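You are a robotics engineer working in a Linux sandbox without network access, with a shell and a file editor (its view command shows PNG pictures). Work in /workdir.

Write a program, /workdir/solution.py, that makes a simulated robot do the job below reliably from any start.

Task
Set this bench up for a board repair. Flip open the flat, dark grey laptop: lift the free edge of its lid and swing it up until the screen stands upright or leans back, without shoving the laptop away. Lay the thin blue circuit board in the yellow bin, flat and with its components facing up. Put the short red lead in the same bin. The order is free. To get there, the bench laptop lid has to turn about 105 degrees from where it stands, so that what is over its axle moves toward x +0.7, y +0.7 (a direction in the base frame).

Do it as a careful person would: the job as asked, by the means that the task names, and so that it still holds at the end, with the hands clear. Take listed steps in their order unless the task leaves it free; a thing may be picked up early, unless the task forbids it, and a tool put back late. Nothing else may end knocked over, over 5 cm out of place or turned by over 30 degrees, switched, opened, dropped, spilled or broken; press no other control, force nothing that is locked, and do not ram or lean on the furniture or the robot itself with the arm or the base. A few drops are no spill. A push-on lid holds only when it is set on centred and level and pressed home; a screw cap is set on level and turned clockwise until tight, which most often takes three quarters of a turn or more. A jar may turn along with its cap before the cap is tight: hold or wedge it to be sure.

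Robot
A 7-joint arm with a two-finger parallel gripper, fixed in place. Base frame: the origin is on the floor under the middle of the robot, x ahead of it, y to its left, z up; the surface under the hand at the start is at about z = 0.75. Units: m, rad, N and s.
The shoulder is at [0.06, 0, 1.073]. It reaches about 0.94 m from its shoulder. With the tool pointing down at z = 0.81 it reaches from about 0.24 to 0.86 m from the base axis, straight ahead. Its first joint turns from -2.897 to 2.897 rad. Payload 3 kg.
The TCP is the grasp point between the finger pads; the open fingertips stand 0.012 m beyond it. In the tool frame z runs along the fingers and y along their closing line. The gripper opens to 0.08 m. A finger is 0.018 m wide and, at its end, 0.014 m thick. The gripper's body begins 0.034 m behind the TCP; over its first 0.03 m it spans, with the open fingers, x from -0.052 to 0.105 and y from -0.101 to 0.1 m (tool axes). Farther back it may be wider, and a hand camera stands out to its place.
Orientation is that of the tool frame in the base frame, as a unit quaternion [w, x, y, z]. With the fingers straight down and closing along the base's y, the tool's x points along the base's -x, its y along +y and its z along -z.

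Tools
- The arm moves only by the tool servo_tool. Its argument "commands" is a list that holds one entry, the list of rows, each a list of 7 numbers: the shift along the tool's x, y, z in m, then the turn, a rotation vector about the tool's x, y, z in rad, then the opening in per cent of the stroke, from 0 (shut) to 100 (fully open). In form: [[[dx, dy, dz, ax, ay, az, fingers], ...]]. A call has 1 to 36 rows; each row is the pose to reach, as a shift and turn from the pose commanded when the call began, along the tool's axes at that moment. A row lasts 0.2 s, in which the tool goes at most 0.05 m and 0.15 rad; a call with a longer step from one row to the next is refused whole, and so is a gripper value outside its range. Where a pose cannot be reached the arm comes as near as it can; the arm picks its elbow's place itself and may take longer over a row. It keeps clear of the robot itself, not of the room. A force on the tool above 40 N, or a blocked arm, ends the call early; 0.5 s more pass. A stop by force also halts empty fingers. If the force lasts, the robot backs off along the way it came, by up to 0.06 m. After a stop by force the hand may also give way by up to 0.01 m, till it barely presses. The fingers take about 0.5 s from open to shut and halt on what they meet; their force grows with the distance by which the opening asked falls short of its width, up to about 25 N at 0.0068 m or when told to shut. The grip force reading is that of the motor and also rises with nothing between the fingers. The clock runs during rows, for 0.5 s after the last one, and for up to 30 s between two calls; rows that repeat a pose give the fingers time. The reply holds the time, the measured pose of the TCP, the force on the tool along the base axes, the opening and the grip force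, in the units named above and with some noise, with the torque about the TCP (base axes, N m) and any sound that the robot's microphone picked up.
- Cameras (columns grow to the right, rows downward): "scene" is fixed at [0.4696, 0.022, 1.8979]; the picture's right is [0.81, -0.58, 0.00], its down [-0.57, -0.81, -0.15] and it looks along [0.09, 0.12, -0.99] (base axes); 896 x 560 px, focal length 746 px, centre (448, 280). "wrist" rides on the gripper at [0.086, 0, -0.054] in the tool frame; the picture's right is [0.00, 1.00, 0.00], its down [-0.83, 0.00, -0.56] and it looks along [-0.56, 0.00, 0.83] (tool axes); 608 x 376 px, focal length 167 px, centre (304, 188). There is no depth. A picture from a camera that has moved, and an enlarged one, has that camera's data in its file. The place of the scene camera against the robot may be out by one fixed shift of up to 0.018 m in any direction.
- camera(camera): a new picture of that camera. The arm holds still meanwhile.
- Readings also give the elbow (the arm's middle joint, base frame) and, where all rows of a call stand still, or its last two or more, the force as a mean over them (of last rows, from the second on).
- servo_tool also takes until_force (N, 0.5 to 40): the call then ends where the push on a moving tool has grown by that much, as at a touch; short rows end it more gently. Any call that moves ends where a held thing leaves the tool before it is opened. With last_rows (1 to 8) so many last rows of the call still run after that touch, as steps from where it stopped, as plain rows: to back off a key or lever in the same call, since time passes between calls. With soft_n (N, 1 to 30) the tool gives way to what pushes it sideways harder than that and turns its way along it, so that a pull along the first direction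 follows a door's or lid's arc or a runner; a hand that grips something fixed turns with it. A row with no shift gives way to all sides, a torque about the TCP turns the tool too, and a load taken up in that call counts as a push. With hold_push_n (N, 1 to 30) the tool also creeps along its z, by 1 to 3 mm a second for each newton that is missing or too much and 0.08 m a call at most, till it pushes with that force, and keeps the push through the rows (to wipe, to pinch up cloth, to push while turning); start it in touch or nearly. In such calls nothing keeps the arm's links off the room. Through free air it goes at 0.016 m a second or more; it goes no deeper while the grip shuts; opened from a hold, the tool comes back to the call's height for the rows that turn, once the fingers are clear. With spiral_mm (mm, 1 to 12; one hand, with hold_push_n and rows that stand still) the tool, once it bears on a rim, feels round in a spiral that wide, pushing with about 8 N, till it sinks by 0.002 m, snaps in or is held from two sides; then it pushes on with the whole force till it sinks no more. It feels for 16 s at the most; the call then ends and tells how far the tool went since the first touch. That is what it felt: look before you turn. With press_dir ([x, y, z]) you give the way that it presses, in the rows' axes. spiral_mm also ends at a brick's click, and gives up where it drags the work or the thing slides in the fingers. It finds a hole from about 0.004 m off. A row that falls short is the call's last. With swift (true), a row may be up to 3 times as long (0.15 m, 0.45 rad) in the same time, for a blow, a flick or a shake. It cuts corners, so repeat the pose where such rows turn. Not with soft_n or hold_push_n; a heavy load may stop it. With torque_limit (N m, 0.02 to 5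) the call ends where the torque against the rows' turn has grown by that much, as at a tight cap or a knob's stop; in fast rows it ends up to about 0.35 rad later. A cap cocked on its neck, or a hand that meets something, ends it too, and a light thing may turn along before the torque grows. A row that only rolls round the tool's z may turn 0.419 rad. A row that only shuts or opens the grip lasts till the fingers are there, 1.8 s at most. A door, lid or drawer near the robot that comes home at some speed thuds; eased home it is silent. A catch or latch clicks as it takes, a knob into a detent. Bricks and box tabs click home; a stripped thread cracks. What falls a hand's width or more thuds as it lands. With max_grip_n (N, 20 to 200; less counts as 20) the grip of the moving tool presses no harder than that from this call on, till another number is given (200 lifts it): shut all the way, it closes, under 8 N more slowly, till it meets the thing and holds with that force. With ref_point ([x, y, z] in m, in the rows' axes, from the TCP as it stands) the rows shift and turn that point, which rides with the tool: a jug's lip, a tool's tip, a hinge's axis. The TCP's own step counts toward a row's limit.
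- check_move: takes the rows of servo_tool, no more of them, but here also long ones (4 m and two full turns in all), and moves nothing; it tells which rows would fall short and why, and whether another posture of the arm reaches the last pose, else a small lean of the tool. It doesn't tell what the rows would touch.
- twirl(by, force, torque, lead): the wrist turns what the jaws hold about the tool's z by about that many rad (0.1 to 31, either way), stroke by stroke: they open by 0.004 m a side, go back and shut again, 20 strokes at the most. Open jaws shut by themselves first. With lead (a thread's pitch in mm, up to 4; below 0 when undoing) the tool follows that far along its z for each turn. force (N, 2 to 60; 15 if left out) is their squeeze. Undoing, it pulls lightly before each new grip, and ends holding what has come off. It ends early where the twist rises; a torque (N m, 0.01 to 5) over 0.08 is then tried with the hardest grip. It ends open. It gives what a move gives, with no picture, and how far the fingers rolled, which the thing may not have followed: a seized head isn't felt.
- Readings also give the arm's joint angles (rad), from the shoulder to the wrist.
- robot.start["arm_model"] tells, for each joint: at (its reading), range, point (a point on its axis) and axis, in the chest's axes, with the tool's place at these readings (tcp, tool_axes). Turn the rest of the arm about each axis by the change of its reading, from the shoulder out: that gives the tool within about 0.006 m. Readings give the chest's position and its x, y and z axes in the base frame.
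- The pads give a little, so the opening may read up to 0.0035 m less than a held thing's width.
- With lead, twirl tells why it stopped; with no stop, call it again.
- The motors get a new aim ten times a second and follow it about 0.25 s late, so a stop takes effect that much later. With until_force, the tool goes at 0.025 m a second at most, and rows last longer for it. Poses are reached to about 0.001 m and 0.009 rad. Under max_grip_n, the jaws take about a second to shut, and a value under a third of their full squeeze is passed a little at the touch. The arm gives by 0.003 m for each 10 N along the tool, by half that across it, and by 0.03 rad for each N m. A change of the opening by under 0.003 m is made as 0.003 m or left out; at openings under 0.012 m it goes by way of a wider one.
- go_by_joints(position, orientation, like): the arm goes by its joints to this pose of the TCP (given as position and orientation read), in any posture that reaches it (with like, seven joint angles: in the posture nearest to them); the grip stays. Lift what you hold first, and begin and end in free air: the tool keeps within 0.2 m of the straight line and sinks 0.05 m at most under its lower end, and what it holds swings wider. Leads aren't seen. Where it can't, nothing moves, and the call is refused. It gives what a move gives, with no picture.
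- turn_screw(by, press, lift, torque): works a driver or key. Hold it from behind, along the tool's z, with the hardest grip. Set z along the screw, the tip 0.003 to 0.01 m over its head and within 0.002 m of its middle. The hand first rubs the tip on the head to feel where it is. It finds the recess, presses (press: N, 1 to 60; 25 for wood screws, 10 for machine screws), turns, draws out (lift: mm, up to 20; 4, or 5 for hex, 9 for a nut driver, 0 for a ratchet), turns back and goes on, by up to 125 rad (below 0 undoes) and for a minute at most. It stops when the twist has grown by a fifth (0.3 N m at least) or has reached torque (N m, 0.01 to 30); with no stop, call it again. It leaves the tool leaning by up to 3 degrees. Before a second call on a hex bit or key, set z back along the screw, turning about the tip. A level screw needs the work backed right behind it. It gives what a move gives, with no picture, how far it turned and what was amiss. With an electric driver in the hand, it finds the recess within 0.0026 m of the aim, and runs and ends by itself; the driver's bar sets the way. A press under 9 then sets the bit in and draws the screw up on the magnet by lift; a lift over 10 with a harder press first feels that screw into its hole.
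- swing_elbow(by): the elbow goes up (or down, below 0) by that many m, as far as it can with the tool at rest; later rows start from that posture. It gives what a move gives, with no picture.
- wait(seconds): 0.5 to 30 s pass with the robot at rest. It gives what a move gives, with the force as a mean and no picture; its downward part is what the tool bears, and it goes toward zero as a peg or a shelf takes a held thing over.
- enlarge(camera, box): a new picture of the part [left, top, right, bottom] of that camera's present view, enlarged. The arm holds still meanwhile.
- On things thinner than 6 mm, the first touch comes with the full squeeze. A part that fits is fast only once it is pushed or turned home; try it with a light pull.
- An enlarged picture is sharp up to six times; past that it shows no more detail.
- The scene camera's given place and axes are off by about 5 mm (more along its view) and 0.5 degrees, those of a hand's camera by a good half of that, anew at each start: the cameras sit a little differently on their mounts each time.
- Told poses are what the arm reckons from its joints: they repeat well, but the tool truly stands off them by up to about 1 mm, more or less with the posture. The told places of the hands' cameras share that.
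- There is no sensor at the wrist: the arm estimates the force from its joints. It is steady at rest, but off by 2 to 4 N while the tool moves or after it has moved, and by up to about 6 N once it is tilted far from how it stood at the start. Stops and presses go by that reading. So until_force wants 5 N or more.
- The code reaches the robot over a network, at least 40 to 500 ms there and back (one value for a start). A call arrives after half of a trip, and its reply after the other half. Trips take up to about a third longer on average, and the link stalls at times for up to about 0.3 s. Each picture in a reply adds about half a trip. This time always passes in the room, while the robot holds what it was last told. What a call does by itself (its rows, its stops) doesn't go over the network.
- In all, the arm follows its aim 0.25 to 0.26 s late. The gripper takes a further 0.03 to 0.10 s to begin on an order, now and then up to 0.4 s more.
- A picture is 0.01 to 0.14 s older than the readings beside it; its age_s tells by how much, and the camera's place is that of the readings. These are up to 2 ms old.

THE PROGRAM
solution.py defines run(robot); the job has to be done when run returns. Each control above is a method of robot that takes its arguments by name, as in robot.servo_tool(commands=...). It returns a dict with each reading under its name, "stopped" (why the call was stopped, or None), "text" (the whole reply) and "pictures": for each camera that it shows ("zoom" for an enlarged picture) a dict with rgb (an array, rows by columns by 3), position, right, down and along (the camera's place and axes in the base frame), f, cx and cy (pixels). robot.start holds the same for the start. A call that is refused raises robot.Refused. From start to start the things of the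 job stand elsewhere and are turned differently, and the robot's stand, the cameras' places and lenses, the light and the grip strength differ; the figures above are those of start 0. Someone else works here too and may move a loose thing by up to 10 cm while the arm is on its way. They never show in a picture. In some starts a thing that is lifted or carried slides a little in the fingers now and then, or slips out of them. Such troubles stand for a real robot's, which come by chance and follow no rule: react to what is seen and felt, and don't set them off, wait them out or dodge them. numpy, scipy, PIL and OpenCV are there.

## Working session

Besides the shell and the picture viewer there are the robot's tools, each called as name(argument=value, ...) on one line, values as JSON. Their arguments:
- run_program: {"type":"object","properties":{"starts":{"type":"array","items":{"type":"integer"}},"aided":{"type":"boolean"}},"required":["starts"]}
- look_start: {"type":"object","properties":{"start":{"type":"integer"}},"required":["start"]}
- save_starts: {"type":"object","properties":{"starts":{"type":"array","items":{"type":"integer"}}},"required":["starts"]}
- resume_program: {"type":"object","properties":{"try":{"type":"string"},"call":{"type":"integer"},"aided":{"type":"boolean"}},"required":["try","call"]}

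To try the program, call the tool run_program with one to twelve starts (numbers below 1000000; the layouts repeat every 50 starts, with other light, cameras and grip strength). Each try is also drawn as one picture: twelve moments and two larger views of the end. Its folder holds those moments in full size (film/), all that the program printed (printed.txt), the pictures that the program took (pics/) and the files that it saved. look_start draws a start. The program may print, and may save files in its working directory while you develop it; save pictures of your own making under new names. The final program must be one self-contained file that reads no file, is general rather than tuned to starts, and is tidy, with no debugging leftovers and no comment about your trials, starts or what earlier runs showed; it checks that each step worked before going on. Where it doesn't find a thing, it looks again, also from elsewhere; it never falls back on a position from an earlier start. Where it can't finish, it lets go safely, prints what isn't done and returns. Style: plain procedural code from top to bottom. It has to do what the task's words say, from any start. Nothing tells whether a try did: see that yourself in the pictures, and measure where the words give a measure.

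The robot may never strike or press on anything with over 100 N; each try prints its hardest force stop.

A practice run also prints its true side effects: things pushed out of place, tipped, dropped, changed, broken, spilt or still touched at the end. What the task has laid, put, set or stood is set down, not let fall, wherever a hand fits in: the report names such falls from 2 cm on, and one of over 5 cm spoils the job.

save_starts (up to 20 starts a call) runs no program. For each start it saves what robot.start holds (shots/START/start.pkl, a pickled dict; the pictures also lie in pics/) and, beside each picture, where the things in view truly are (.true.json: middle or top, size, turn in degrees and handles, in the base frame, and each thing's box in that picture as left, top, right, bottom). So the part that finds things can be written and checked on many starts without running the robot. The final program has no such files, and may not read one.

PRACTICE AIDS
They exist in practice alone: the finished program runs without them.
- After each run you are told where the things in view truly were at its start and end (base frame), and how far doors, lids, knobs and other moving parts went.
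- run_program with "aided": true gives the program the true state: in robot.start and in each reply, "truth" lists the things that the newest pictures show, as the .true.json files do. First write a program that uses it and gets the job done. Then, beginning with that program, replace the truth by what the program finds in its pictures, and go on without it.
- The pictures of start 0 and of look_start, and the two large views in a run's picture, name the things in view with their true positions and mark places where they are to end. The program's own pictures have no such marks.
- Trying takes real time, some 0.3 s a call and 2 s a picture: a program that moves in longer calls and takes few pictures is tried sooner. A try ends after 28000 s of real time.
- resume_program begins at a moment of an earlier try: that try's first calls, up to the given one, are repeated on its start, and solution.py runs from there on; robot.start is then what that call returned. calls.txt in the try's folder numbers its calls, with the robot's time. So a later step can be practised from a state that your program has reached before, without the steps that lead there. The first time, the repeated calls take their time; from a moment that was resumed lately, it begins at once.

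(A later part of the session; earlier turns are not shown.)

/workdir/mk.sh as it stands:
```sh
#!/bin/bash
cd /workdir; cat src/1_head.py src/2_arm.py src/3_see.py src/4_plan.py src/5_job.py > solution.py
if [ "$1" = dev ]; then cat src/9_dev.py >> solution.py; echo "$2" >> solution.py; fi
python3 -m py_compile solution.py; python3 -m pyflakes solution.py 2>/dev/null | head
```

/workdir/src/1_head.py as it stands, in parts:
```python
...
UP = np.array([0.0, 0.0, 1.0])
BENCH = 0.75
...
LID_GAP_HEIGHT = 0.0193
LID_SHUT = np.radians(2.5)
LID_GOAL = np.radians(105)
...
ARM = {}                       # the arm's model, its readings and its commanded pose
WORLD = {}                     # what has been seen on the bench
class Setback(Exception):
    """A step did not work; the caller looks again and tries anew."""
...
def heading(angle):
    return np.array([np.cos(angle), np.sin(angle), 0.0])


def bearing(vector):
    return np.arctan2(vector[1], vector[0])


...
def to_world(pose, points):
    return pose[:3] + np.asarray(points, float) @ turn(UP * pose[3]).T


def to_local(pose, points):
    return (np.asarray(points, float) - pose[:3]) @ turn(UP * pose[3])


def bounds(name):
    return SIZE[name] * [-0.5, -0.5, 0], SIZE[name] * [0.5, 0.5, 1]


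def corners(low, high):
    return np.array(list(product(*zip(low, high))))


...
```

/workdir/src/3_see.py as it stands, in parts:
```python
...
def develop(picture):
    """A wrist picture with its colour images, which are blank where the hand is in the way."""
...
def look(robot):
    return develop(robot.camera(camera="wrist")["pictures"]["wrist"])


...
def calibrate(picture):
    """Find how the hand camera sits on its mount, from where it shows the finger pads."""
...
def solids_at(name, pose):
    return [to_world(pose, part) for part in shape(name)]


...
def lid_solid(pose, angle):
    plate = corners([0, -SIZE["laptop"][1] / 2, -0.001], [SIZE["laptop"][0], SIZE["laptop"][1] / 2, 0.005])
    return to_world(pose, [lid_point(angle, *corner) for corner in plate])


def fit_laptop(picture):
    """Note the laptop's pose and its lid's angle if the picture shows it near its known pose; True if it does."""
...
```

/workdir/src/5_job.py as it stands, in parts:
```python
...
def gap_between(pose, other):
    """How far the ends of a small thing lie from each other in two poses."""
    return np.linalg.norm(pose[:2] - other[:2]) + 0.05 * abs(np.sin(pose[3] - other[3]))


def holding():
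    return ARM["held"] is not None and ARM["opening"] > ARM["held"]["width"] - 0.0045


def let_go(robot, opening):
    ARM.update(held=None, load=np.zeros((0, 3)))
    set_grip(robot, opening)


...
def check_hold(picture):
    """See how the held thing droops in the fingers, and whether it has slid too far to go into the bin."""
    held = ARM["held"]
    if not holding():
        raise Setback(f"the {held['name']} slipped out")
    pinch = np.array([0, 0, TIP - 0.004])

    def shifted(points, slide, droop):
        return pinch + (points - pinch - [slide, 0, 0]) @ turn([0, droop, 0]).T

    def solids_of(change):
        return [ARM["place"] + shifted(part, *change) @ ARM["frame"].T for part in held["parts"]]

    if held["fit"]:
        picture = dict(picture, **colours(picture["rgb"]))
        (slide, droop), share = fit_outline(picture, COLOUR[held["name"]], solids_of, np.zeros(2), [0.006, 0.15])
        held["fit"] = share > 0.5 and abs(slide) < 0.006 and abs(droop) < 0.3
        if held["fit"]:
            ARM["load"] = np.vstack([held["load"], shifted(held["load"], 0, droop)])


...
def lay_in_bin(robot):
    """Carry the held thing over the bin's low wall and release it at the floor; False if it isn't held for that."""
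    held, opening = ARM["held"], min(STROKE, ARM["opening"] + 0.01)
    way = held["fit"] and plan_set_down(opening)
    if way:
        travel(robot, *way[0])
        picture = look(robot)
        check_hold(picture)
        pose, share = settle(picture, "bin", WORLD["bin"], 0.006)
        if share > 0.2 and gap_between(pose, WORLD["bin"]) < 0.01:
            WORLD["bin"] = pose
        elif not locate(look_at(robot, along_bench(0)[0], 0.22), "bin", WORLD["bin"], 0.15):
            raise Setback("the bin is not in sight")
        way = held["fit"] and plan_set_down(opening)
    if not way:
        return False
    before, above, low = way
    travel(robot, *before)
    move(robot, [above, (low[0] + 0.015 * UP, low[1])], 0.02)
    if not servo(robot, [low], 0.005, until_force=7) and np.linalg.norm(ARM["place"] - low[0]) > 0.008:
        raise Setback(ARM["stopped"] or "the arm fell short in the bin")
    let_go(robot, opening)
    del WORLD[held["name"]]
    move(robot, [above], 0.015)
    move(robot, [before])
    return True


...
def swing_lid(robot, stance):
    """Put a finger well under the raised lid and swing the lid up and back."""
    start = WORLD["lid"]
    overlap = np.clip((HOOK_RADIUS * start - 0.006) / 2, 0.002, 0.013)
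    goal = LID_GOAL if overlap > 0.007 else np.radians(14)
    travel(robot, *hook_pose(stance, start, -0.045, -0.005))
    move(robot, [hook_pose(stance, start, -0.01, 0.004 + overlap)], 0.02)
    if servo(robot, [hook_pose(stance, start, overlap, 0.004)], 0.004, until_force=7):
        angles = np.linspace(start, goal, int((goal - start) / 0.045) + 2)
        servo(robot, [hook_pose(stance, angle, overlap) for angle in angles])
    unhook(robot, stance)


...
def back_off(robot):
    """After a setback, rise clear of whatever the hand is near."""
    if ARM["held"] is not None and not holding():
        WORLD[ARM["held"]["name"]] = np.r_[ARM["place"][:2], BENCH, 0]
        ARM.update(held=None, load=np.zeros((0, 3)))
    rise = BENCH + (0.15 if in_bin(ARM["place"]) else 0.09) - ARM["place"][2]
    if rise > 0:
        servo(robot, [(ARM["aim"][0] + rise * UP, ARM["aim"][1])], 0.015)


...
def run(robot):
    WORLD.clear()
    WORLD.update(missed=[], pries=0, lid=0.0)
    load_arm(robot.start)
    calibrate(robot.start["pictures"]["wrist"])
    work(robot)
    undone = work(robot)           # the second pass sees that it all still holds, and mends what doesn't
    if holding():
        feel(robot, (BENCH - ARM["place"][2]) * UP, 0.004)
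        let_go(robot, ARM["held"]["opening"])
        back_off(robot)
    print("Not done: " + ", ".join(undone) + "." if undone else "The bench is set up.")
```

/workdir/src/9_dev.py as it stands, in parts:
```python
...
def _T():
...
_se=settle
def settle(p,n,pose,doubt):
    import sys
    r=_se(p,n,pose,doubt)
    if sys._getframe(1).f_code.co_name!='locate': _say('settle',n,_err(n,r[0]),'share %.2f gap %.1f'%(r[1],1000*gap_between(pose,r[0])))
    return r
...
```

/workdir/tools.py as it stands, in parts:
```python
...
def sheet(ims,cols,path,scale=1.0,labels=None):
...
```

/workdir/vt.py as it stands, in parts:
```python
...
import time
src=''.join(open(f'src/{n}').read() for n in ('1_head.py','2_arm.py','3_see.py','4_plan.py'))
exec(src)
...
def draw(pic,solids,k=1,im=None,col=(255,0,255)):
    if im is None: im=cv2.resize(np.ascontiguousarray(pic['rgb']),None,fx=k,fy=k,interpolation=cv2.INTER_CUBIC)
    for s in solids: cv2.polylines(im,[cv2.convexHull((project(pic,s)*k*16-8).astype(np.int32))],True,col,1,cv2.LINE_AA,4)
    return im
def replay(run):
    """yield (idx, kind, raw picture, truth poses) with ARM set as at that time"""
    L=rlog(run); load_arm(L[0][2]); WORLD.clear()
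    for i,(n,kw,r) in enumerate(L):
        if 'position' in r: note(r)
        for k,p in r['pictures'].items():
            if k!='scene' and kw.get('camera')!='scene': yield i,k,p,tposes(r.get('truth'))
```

```bash
cd /workdir && grep -h -B1 fit_laptop runs/015_start{13,50,52}/trace.txt | cut -c1-170; cat > t15.py <<'E'
from vt import *
import sys
ims=[]
for a in sys.argv[1:]:
    run,idx=a.split(':'); idx=int(idx)
    for i,k,p,W in replay(run):
        if i==0: calibrate(p)
        if i==idx:
            p=develop(p); WORLD.update(laptop=W['laptop'],lid=W['lid']); ok=fit_laptop(p)
            base=corners(bounds("laptop")[0], bounds("laptop")[1] - 0.009 * UP)
            print(a,ok,np.degrees(WORLD['lid']),np.degrees(W['lid']))
            ims+=[p['rgb'],draw(p,[to_world(WORLD['laptop'],base),lid_solid(WORLD['laptop'],WORLD['lid'])])]
sheet(ims,2,'pics/lid_chk.png')
E
python3 t15.py 015_start13:77 015_start13:57 015_start52:92 015_start50:76
```

```text
57 camera look<look_at<measure_laptop<open_laptop cpu=18
   # fit_laptop False err 0.9 -2.7 -0.1 lid 0.0/-0.0 shares [(-1, 0.8), (41, 0.65), (31, 0.72), (95, 0.63)] at [0.3563 0.5214 0.75   0.7842] (0.5s)
   # locate laptop True err 2.5 -1.0 -0.1 share 0.96 z=0.30 (0.2s)
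   # fit_laptop False err 2.5 -1.0 -0.1 lid 0.0/-0.0 shares [(-1, 0.8), (17, 0.76), (41, 0.65), (29, 0.72)] at [0.3562 0.5238 0.75   0.7833] (0.5s)
--
59 camera look<look_at<measure_laptop<open_laptop cpu=19
   # fit_laptop True err 1.9 -0.3 -0.1 lid -0.3/-0.0 shares [(0, 0.97), (36, 0.67), (20, 0.71), (43, 0.66)] at [0.3552 0.5238 0.75   0.7835] (0.5s)
--
69 camera look<look_at<measure_laptop<open_laptop cpu=20
   # fit_laptop True err 2.4 -1.1 -0.0 lid 8.9/9.6 shares [(9, 0.91), (9, 0.91), (29, 0.66), (41, 0.63)] at [0.3556 0.5242 0.75   0.7777] (0.6s)
--
77 camera look<look_at<measure_laptop<open_laptop cpu=21
   # fit_laptop True err 2.6 -1.5 0.2 lid 100.4/105.5 shares [(100, 0.9), (95, 0.84), (114, 0.81), (48, 0.69)] at [0.356  0.524  0.75   0.7822] (0.5s)
--
83 camera look<look_at<measure_laptop<open_laptop cpu=25
   # fit_laptop True err 2.0 -1.1 0.3 lid 105.3/105.5 shares [(105, 0.94), (95, 0.84), (114, 0.8), (48, 0.64)] at [0.3553 0.5239 0.75   0.7828] (0.6s)
--
76 camera look<look_at<measure_laptop<open_laptop cpu=21
   # fit_laptop True err 0.9 0.7 -0.0 lid -5.0/-0.0 shares [(-5, 0.86), (43, 0.62), (64, 0.6), (58, 0.53)] at [0.3618 0.3748 0.75   0.785 ] (0.5s)
--
86 camera look<look_at<measure_laptop<open_laptop cpu=22
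   # fit_laptop True err -0.0 1.3 0.1 lid 9.6/9.6 shares [(10, 0.97), (41, 0.67), (64, 0.62), (59, 0.49)] at [0.3608 0.3736 0.75   0.7877] (0.5s)
--
94 camera look<look_at<measure_laptop<open_laptop cpu=23
   # fit_laptop True err 0.7 1.2 0.2 lid 105.1/105.1 shares [(105, 0.95), (115, 0.85), (45, 0.67), (79, 0.71)] at [0.3613 0.374  0.75   0.7897] (0.6s)
--
100 camera look<look_at<measure_laptop<open_laptop cpu=26
   # fit_laptop True err 0.8 1.4 0.1 lid 104.8/105.1 shares [(105, 0.96), (105, 0.96), (115, 0.83), (45, 0.69)] at [0.3613 0.3743 0.75   0.7876] (0.5s)
--
92 camera look<look_at<measure_laptop<open_laptop cpu=21
   # fit_laptop True err -0.4 0.9 0.1 lid -6.7/-0.0 shares [(-7, 0.94), (40, 0.73), (27, 0.69), (60, 0.7)] at [0.6236 0.0409 0.75   0.001 ] (0.5s)
--
102 camera look<look_at<measure_laptop<open_laptop cpu=22
   # fit_laptop True err -1.4 -0.7 -0.2 lid 8.7/9.7 shares [(9, 0.92), (40, 0.64), (27, 0.64), (60, 0.57)] at [ 0.6226  0.0393  0.75   -0.0039] (0.7s)
--
110 camera look<look_at<measure_laptop<open_laptop cpu=23
   # fit_laptop True err -0.4 -0.5 0.3 lid 104.4/103.9 shares [(104, 0.88), (-7, 0.73), (104, 0.88), (78, 0.68)] at [0.6236 0.0425 0.75   0.0048] (0.5s)
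--
116 camera look<look_at<measure_laptop<open_laptop cpu=27
   # fit_laptop True err -0.4 -0.9 0.3 lid 104.4/103.9 shares [(104, 0.91), (104, 0.91), (-6, 0.74), (60, 0.66)] at [0.6236 0.0421 0.75   0.005 ] (0.5s)
015_start13:77 True 104.9997785715659 105.5
015_start13:57 False -0.0 -0.0
015_start52:92 True -7.095130336507522 -0.0
015_start50:76 True -6.4676992188240545 -0.0
```

View /workdir/pics/lid_chk.png

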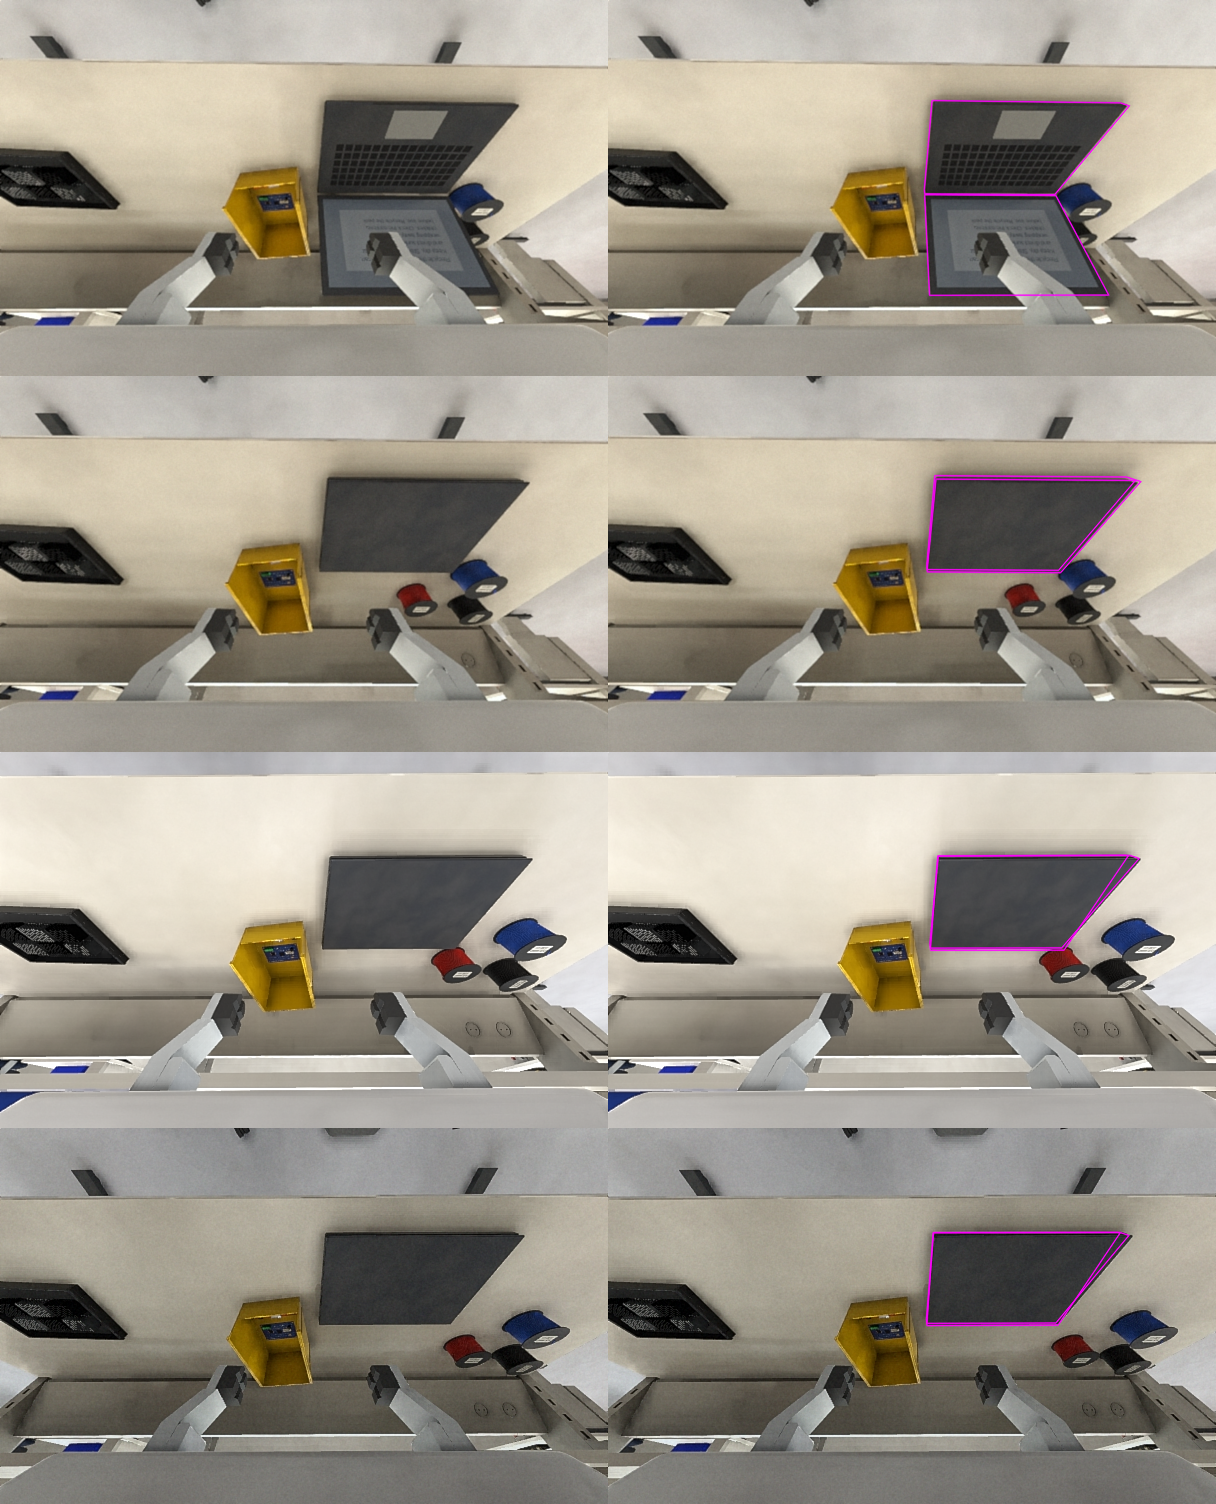

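```bash
cd /workdir && sed -i 's/^LID_SHUT = np.radians(2.5)/LID_SHUT = np.radians(4)/' src/1_head.py && sed -i 's/overlap = np.clip((HOOK_RADIUS \* start - 0.006) \/ 2, 0.002, 0.013)/overlap = min((HOOK_RADIUS * start - 0.006) \/ 2, 0.013)/' src/5_job.py && cat > exp_drag.py <<'E'
_pg=plan_grasp; _dr=drag; DRAGGED=[]
def plan_grasp(name,pose,only_fit=False):
    return _pg(name,pose,only_fit) if name in DRAGGED else None
def drag(robot,touch):
    n=touch['name']; a=_T()[n]; _dr(robot,touch); look(robot); DRAGGED.append(n)
    print(n,'shift',touch['shift'],'moved',_T()[n]-a,'tool z',touch['frame'][:,2],'at',to_local(a,touch['place']),'dir rel',np.degrees(bearing(touch['shift'])-a[3])%360)
open_laptop=lambda robot: True
E
./mk.sh dev "$(cat exp_drag.py)"
```

```text
(no output)
```

run_program(starts=[15,8,3,0], aided=true)

```text
start 15: the program ran to its end; ended at 167 s after 101 calls; force stops 0; side effects: none; picture: runs/016_start15/film.png
truly, at the start (base frame, m): bench laptop lid middle [0.48, 0.326, 0.774], turned to -0.0 degrees (shut 0.0, open 125.0); motor driver board middle [0.61, 0.025, 0.756], turned 26.0 degrees; yellow parts bin 901 top [0.798, 0.234, 0.754], turned -37.0 degrees; red spliced lead middle [0.892, 0.091, 0.755], turned 15.0 degrees
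truly, at the end (base frame, m): bench laptop lid middle [0.48, 0.326, 0.774], turned to -0.0 degrees (shut 0.0, open 125.0); motor driver board middle [0.805, 0.231, 0.76], turned 143.0 degrees; yellow parts bin 901 top [0.798, 0.234, 0.754], turned -37.0 degrees; red spliced lead middle [0.76, 0.177, 0.759], turned 143.0 degrees; yellow parts bin middle [0.798, 0.234, 0.81], turned -37.0 degrees; bench laptop middle [0.48, 0.326, 0.759], turned -45.0 degrees; blue parts bin middle [1.079, 0.278, 1.11], turned -44.0 degrees
truly, parts that move: bench laptop lid turns from 0 (shut) to 125 (open) degrees: -0 at the start, -0 to -0 on the way, -0 at the end
board shift [0.0528 0.0285 0.    ] moved [0.051 0.028 0.    0.   ] tool z [ 0.0871  0.0041 -0.9962] at [0.0346 0.001  0.0133] dir rel 2.3764199238731942
lead shift [-0.0463 -0.0382  0.    ] moved [-0.047 -0.038  0.     0.   ] tool z [ 0.2552  0.1427 -0.9563] at [-0.0198  0.0012  0.0217] dir rel 204.53862588784665
The bench is set up.

start 8: the program ran to its end; ended at 202 s after 115 calls; force stops 0; side effects: none; picture: runs/016_start8/film.png
truly, at the start (base frame, m): bench laptop lid middle [0.57, -0.123, 0.774], turned to -0.0 degrees (shut 0.0, open 125.0); motor driver board middle [0.578, -0.672, 0.756], turned -110.0 degrees; yellow parts bin 901 top [0.73, -0.413, 0.754], turned -82.0 degrees; red spliced lead middle [0.431, -0.656, 0.755], turned 75.0 degrees
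truly, at the end (base frame, m): bench laptop lid middle [0.57, -0.123, 0.774], turned to -0.0 degrees (shut 0.0, open 125.0); motor driver board middle [0.733, -0.421, 0.76], turned 97.0 degrees; yellow parts bin 901 top [0.73, -0.413, 0.754], turned -82.0 degrees; red spliced lead middle [0.662, -0.424, 0.759], turned 97.0 degrees; yellow parts bin middle [0.73, -0.413, 0.81], turned -82.0 degrees; bench laptop middle [0.57, -0.123, 0.759], turned -90.0 degrees; blue parts bin middle [0.959, -0.616, 1.11], turned -89.0 degrees
truly, parts that move: bench laptop lid turns from 0 (shut) to 125 (open) degrees: -0 at the start, -0 to -0 on the way, -0 at the end
board shift [-0.0241  0.055   0.    ] moved [-0.024  0.054  0.     0.   ] tool z [ 0.1781 -0.2318 -0.9563] at [-0.0155 -0.0184  0.0145] dir rel 223.6309167711595
Setback: stopped in row 4: the held thing left the tool; the commanded pose is now the measured one
lead shift [0.0247 0.0547 0.    ] moved [0.025 0.055 0.    0.   ] tool z [ 0.0428 -0.0759 -0.9962] at [0.0257 0.0016 0.02  ] dir rel 350.71424334962745
The bench is set up.

start 3: the program ran to its end; ended at 171 s after 108 calls; force stops 0; side effects: none; picture: runs/016_start3/film.png
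truly, at the start (base frame, m): bench laptop lid middle [0.402, 0.458, 0.774], turned to -0.0 degrees (shut 0.0, open 125.0); motor driver board middle [0.604, 0.066, 0.756], turned 122.0 degrees; yellow parts bin 901 top [0.72, 0.366, 0.754], turned -37.0 degrees; red spliced lead middle [0.918, 0.259, 0.755], turned 22.0 degrees
truly, at the end (base frame, m): bench laptop lid middle [0.402, 0.458, 0.774], turned to -0.0 degrees (shut 0.0, open 125.0); motor driver board middle [0.726, 0.365, 0.76], turned 143.0 degrees; yellow parts bin 901 top [0.72, 0.366, 0.754], turned -37.0 degrees; red spliced lead middle [0.677, 0.313, 0.759], turned -36.0 degrees; yellow parts bin middle [0.72, 0.366, 0.81], turned -37.0 degrees; bench laptop middle [0.402, 0.458, 0.759], turned -45.0 degrees
truly, parts that move: bench laptop lid turns from 0 (shut) to 125 (open) degrees: -0 at the start, -0 to -0 on the way, -0 at the end
board shift [0.016  0.0578 0.    ] moved [0.016 0.057 0.    0.   ] tool z [ 0.0865  0.0105 -0.9962] at [ 0.0168 -0.0207  0.0132] dir rel 312.55659101410646
lead shift [-0.0434 -0.0414  0.    ] moved [-0.043  -0.039   0.     -0.0175] tool z [ 0.2564  0.6456 -0.7193] at [-0.0511 -0.0009  0.0226] dir rel 201.69421078633678
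The bench is set up.

start 0: the program ran to its end; ended at 179 s after 102 calls; force stops 0; side effects: none; picture: runs/016_start0/film.png
truly, at the start (base frame, m): bench laptop lid middle [0.362, 0.373, 0.774], turned to -0.0 degrees (shut 0.0, open 125.0); motor driver board middle [0.498, 0.096, 0.756], turned 65.0 degrees; yellow parts bin 901 top [0.68, 0.281, 0.754], turned -37.0 degrees; red spliced lead middle [0.938, -0.014, 0.755], turned -139.0 degrees; bench laptop middle [0.362, 0.373, 0.759], turned -45.0 degrees; yellow parts bin middle [0.68, 0.281, 0.81], turned -37.0 degrees
truly, at the end (base frame, m): bench laptop lid middle [0.362, 0.373, 0.774], turned to -0.0 degrees (shut 0.0, open 125.0); motor driver board middle [0.687, 0.278, 0.76], turned 142.0 degrees; yellow parts bin 901 top [0.68, 0.281, 0.754], turned -37.0 degrees; red spliced lead middle [0.642, 0.224, 0.759], turned -37.0 degrees; yellow parts bin middle [0.68, 0.281, 0.81], turned -37.0 degrees; bench laptop middle [0.362, 0.373, 0.759], turned -45.0 degrees; blue parts bin middle [1.008, 0.278, 1.11], turned -44.0 degrees
truly, parts that move: bench laptop lid turns from 0 (shut) to 125 (open) degrees: -0 at the start, -0 to -0 on the way, -0 at the end
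board shift [ 0.0591 -0.0105  0.    ] moved [ 0.059  -0.01    0.     -0.0175] tool z [ 0.0851  0.0188 -0.9962] at [-0.0016 -0.0176  0.0132] dir rel 284.9394592251959
lead shift [-0.0597  0.0057  0.    ] moved [-0.059   0.005   0.     -0.0349] tool z [ 0.4999 -0.0078 -0.866 ] at [ 0.0258 -0.0004  0.0223] dir rel 313.5215753010798
The bench is set up.
```

```bash
cd /workdir; cat > t16.py <<'E'
from vt import *
import re,glob
rng=np.random.default_rng(0); tot=0; bad=[]; ims=[]
for f in sorted(glob.glob('runs/01[45]*/trace.txt'))[:10]:
    run=f.split('/')[1]; idx=[int(l.split()[0]) for l in open(f) if re.match(r'\d+ camera look<lay_in_bin',l)]
    B=None
    for i,k,p,W in replay(run):
        if i==0: calibrate(p)
        B=W.get('bin',B)
        if i in idx:
            p=develop(p); ims.append(draw(p,solids_at('bin',B)))
            for k in range(25):
                d=np.r_[rng.uniform(0.015,0.1)*heading(rng.uniform(0,7)),rng.uniform(-0.2,0.2)*(k%2)]
                pose,share=settle(p,'bin',B+d,0.006); tot+=1
                if gap_between(pose,B+d)<0.01 and gap_between(pose,B)>0.006: bad.append((round(float(share),2),(to_local(B,pose[:3])[:2]*1000).round().tolist()))
print(tot,sorted(bad)[::-1][:20]); sheet(ims[:6],2,'pics/bin_chk.png')
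E
python3 t16.py
```

```text
Traceback (most recent call last):
  File "/workdir/t16.py", line 15, in <module>
    if gap_between(pose,B+d)<0.01 and gap_between(pose,B)>0.006: bad.append((round(float(share),2),(to_local(B,pose[:3])[:2]*1000).round().tolist()))
       ^^^^^^^^^^^
NameError: name 'gap_between' is not defined
```

View /workdir/pics/bin_chk.png

```text
The path /workdir/pics/bin_chk.png does not exist. Please provide a valid path.
```

```bash
cd /workdir && sed -i "s/'3_see.py','4_plan.py'))/'3_see.py','4_plan.py','5_job.py'))/" vt.py && python3 t16.py
```

```text
500 [(0.26, [-15.0, 0.0]), (0.26, [-40.0, 0.0]), (0.26, [-42.0, 1.0]), (0.26, [-49.0, -2.0]), (0.24, [-26.0, 3.0]), (0.24, [-68.0, 1.0]), (0.24, [-75.0, 2.0]), (0.24, [-95.0, -0.0]), (0.23, [-15.0, 1.0]), (0.22, [-21.0, -1.0]), (0.22, [-47.0, -1.0]), (0.22, [-84.0, 0.0]), (0.22, [-87.0, 0.0]), (0.21, [26.0, 1.0]), (0.21, [25.0, 1.0]), (0.21, [-49.0, 1.0]), (0.21, [-90.0, -2.0]), (0.2, [37.0, -1.0]), (0.2, [-43.0, -0.0]), (0.19, [40.0, 0.0])]
```

View /workdir/pics/bin_chk.png

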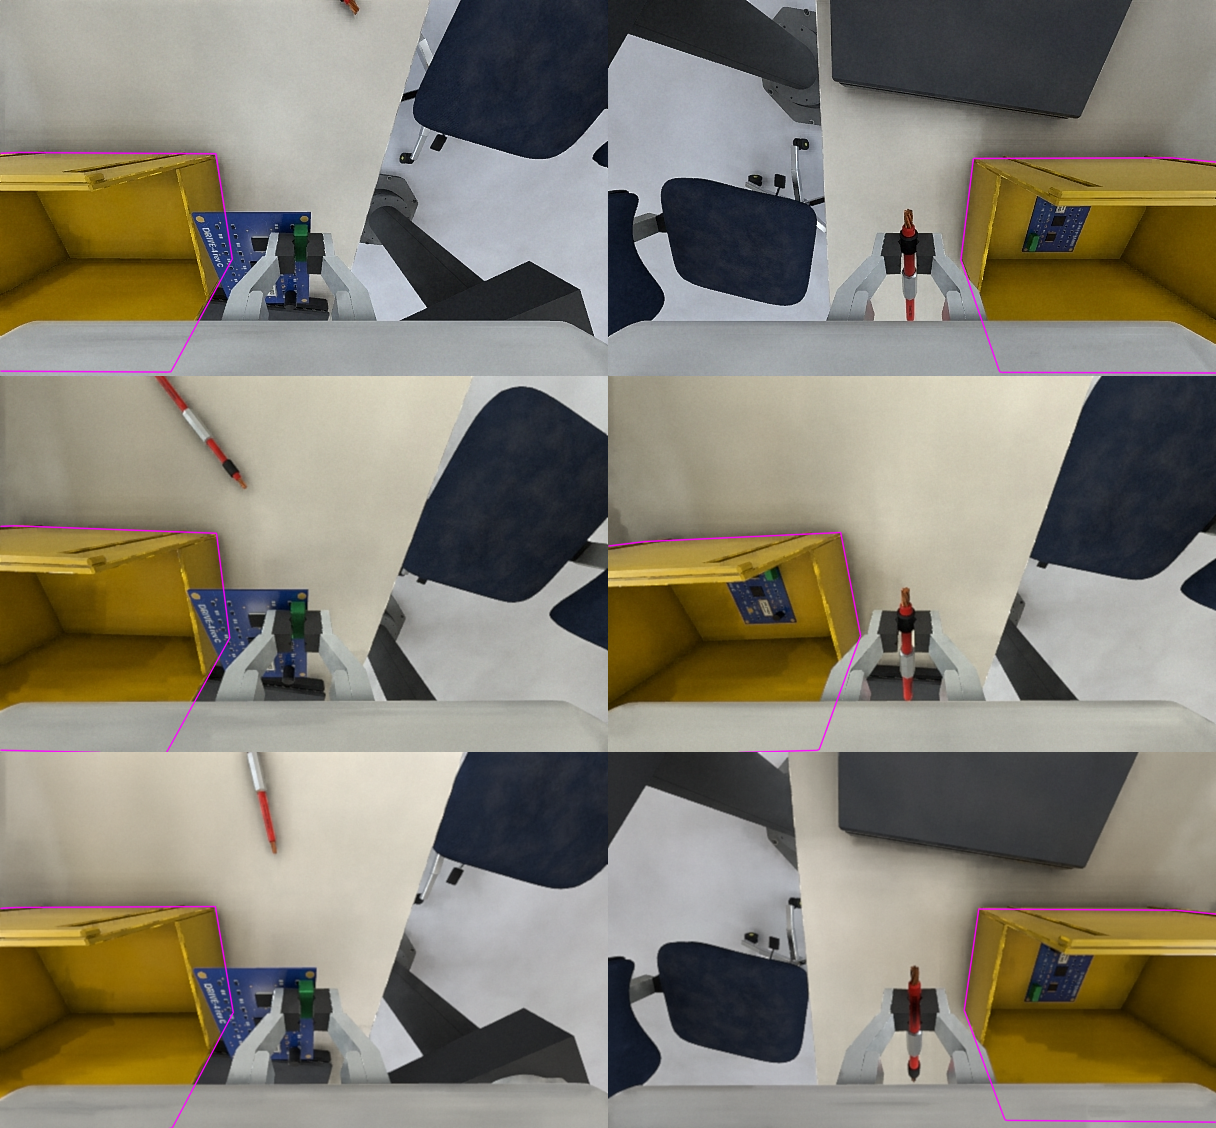

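```bash
cd /workdir && python3 - <<'E'
p='src/5_job.py'; s=open(p).read()
s=s.replace('if share > 0.2 and gap_between(pose, WORLD["bin"])','if share > 0.25 and gap_between(pose, WORLD["bin"])')
s=s.replace('''    let_go(robot, opening)
    del WORLD[held["name"]]
''','''    if not holding():
        raise Setback(f"the {held['name']} slipped out")
    let_go(robot, opening)
    WORLD["fallen"].discard(held["name"])
    del WORLD[held["name"]]
''')
s=s.replace('''        WORLD[ARM["held"]["name"]] = np.r_[ARM["place"][:2], BENCH, 0]
''','''        WORLD["fallen"].add(ARM["held"]["name"])
        WORLD[ARM["held"]["name"]] = np.r_[ARM["place"][:2], BENCH, 0]
''')
s=s.replace("WORLD.update(missed=[], pries=0, lid=0.0)","WORLD.update(missed=[], fallen=set(), pries=0, lid=0.0)")
s=s.replace('''    print("Not done: " + ", ".join(undone)''','''    undone += [f"set the {name} down (it slipped and lies where it fell)" for name in sorted(WORLD["fallen"])]
    print("Not done: " + ", ".join(undone)''')
open(p,'w').write(s)
E
cat > exp_br.py <<'E'
# force: bin "moved" at the first approach, first pry misses, first swing stops half way
_se2=settle; ONCE=set()
def _first(k):
    if k in ONCE: return False
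    ONCE.add(k); return True
def settle(p,n,pose,doubt):
    import sys
    r=_se(p,n,pose,doubt)
    if sys._getframe(1).f_code.co_name=='lay_in_bin' and _first('bin'+ARM['held']['name']): return r[0],0.0
    return r
_sw=swing_lid
def swing_lid(robot,stance):
    global LID_GOAL
    g=LID_GOAL
    if _first('swing'): LID_GOAL=np.radians(35)
    elif _first('swing2'): LID_GOAL=np.radians(65)
    elif _first('swing3'): LID_GOAL=np.radians(92)
    try: _sw(robot,stance)
    finally: LID_GOAL=g
E
./mk.sh dev "$(cat exp_br.py)"
```

```text
(no output)
```

run_program(starts=[55,57,60,102], aided=true)

```text
start 55: the program ran to its end; ended at 403 s after 231 calls; force stops 0; side effects: none; picture: runs/017_start55/film.png
truly, at the start (base frame, m): bench laptop lid middle [0.364, 0.443, 0.774], turned to -0.0 degrees (shut 0.0, open 125.0); motor driver board middle [0.549, 0.111, 0.756], turned -93.0 degrees; yellow parts bin 901 top [0.682, 0.351, 0.754], turned -37.0 degrees; red spliced lead middle [0.781, 0.094, 0.755], turned 166.0 degrees; bench laptop middle [0.364, 0.443, 0.759], turned -45.0 degrees
truly, at the end (base frame, m): bench laptop lid middle [0.466, 0.544, 0.882], turned to 105.5 degrees (shut 0.0, open 125.0); motor driver board middle [0.688, 0.349, 0.76], turned 143.0 degrees; yellow parts bin 901 top [0.682, 0.351, 0.754], turned -37.0 degrees; red spliced lead middle [0.64, 0.299, 0.759], turned 144.0 degrees; bench laptop middle [0.36, 0.442, 0.759], turned -46.0 degrees; yellow parts bin middle [0.682, 0.351, 0.81], turned -37.0 degrees
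truly, parts that move: bench laptop lid turns from 0 (shut) to 125 (open) degrees: -0 at the start, -0 to 105.5 on the way, 105.5 at the end
Setback: the bin is not in sight
The bench is set up.

start 57: the program ran to its end; ended at 196 s after 110 calls; force stops 0; side effects: none; picture: runs/017_start57/film.png
truly, at the start (base frame, m): bench laptop lid middle [0.3, 0.427, 0.774], turned to -0.0 degrees (shut 0.0, open 125.0); motor driver board middle [0.58, 0.048, 0.756], turned -108.0 degrees; yellow parts bin 901 top [0.618, 0.335, 0.754], turned -37.0 degrees; red spliced lead middle [0.725, -0.004, 0.755], turned -9.0 degrees; bench laptop middle [0.3, 0.427, 0.759], turned -45.0 degrees
truly, at the end (base frame, m): bench laptop lid middle [0.403, 0.531, 0.883], turned to 105.2 degrees (shut 0.0, open 125.0); motor driver board middle [0.624, 0.333, 0.76], turned 143.0 degrees; yellow parts bin 901 top [0.618, 0.335, 0.754], turned -37.0 degrees; red spliced lead middle [0.577, 0.282, 0.759], turned -36.0 degrees; bench laptop middle [0.3, 0.427, 0.759], turned -45.0 degrees; yellow parts bin middle [0.618, 0.335, 0.81], turned -37.0 degrees
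truly, parts that move: bench laptop lid turns from 0 (shut) to 125 (open) degrees: -0 at the start, -0 to 105.2 on the way, 105.2 at the end
Setback: the bin is not in sight
The bench is set up.

start 60: the program ran to its end; ended at 187 s after 111 calls; force stops 0; side effects: none; picture: runs/017_start60/film.png
truly, at the start (base frame, m): bench laptop lid middle [0.354, 0.41, 0.774], turned to -0.0 degrees (shut 0.0, open 125.0); motor driver board middle [0.597, 0.093, 0.756], turned 179.0 degrees; yellow parts bin 901 top [0.672, 0.318, 0.754], turned -37.0 degrees; red spliced lead middle [0.739, -0.009, 0.755], turned 6.0 degrees
truly, at the end (base frame, m): bench laptop lid middle [0.457, 0.513, 0.883], turned to 105.1 degrees (shut 0.0, open 125.0); motor driver board middle [0.679, 0.316, 0.76], turned 142.0 degrees; yellow parts bin 901 top [0.672, 0.318, 0.754], turned -37.0 degrees; red spliced lead middle [0.632, 0.265, 0.759], turned -36.0 degrees; bench laptop middle [0.353, 0.41, 0.759], turned -45.0 degrees; yellow parts bin middle [0.672, 0.318, 0.81], turned -37.0 degrees
truly, parts that move: bench laptop lid turns from 0 (shut) to 125 (open) degrees: -0 at the start, -0 to 105.1 on the way, 105.1 at the end
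Setback: the bin is not in sight
The bench is set up.

start 102: the program ran to its end; ended at 390 s after 215 calls; force stops 0; side effects: none; picture: runs/017_start102/film.png
truly, at the start (base frame, m): bench laptop lid middle [0.624, 0.04, 0.774], turned to -0.0 degrees (shut 0.0, open 125.0); motor driver board middle [0.45, -0.375, 0.756], turned -6.0 degrees; yellow parts bin 901 top [0.784, -0.25, 0.754], turned -82.0 degrees; red spliced lead middle [0.75, -0.522, 0.755], turned -107.0 degrees
truly, at the end (base frame, m): bench laptop lid middle [0.643, 0.041, 0.838], turned to 34.5 degrees (shut 0.0, open 125.0); motor driver board middle [0.776, -0.254, 0.76], turned 98.0 degrees; yellow parts bin 901 top [0.784, -0.25, 0.754], turned -82.0 degrees; red spliced lead middle [0.716, -0.257, 0.759], turned -82.0 degrees; bench laptop middle [0.622, 0.042, 0.759], turned -91.0 degrees; yellow parts bin middle [0.784, -0.25, 0.81], turned -82.0 degrees
truly, parts that move: bench laptop lid turns from 0 (shut) to 125 (open) degrees: -0 at the start, -0 to 34.5 on the way, 34.5 at the end
Setback: the bin is not in sight
Setback: the bin is not in sight
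Setback: the laptop's lid can't be made out
Setback: the laptop's lid can't be made out
Setback: the laptop's lid can't be made out
Setback: the laptop's lid can't be made out
Setback: the laptop's lid can't be made out
Setback: the laptop's lid can't be made out
Setback: the laptop's lid can't be made out
Setback: the laptop's lid can't be made out
Setback: the laptop's lid can't be made out
Setback: the laptop's lid can't be made out
Setback: the laptop's lid can't be made out
Setback: the laptop's lid can't be made out
Setback: the laptop's lid can't be made out
Setback: the laptop's lid can't be made out
Setback: the laptop's lid can't be made out
Setback: the laptop's lid can't be made out
Setback: the laptop's lid can't be made out
Setback: the laptop's lid can't be made out
Not done: open the laptop.
```

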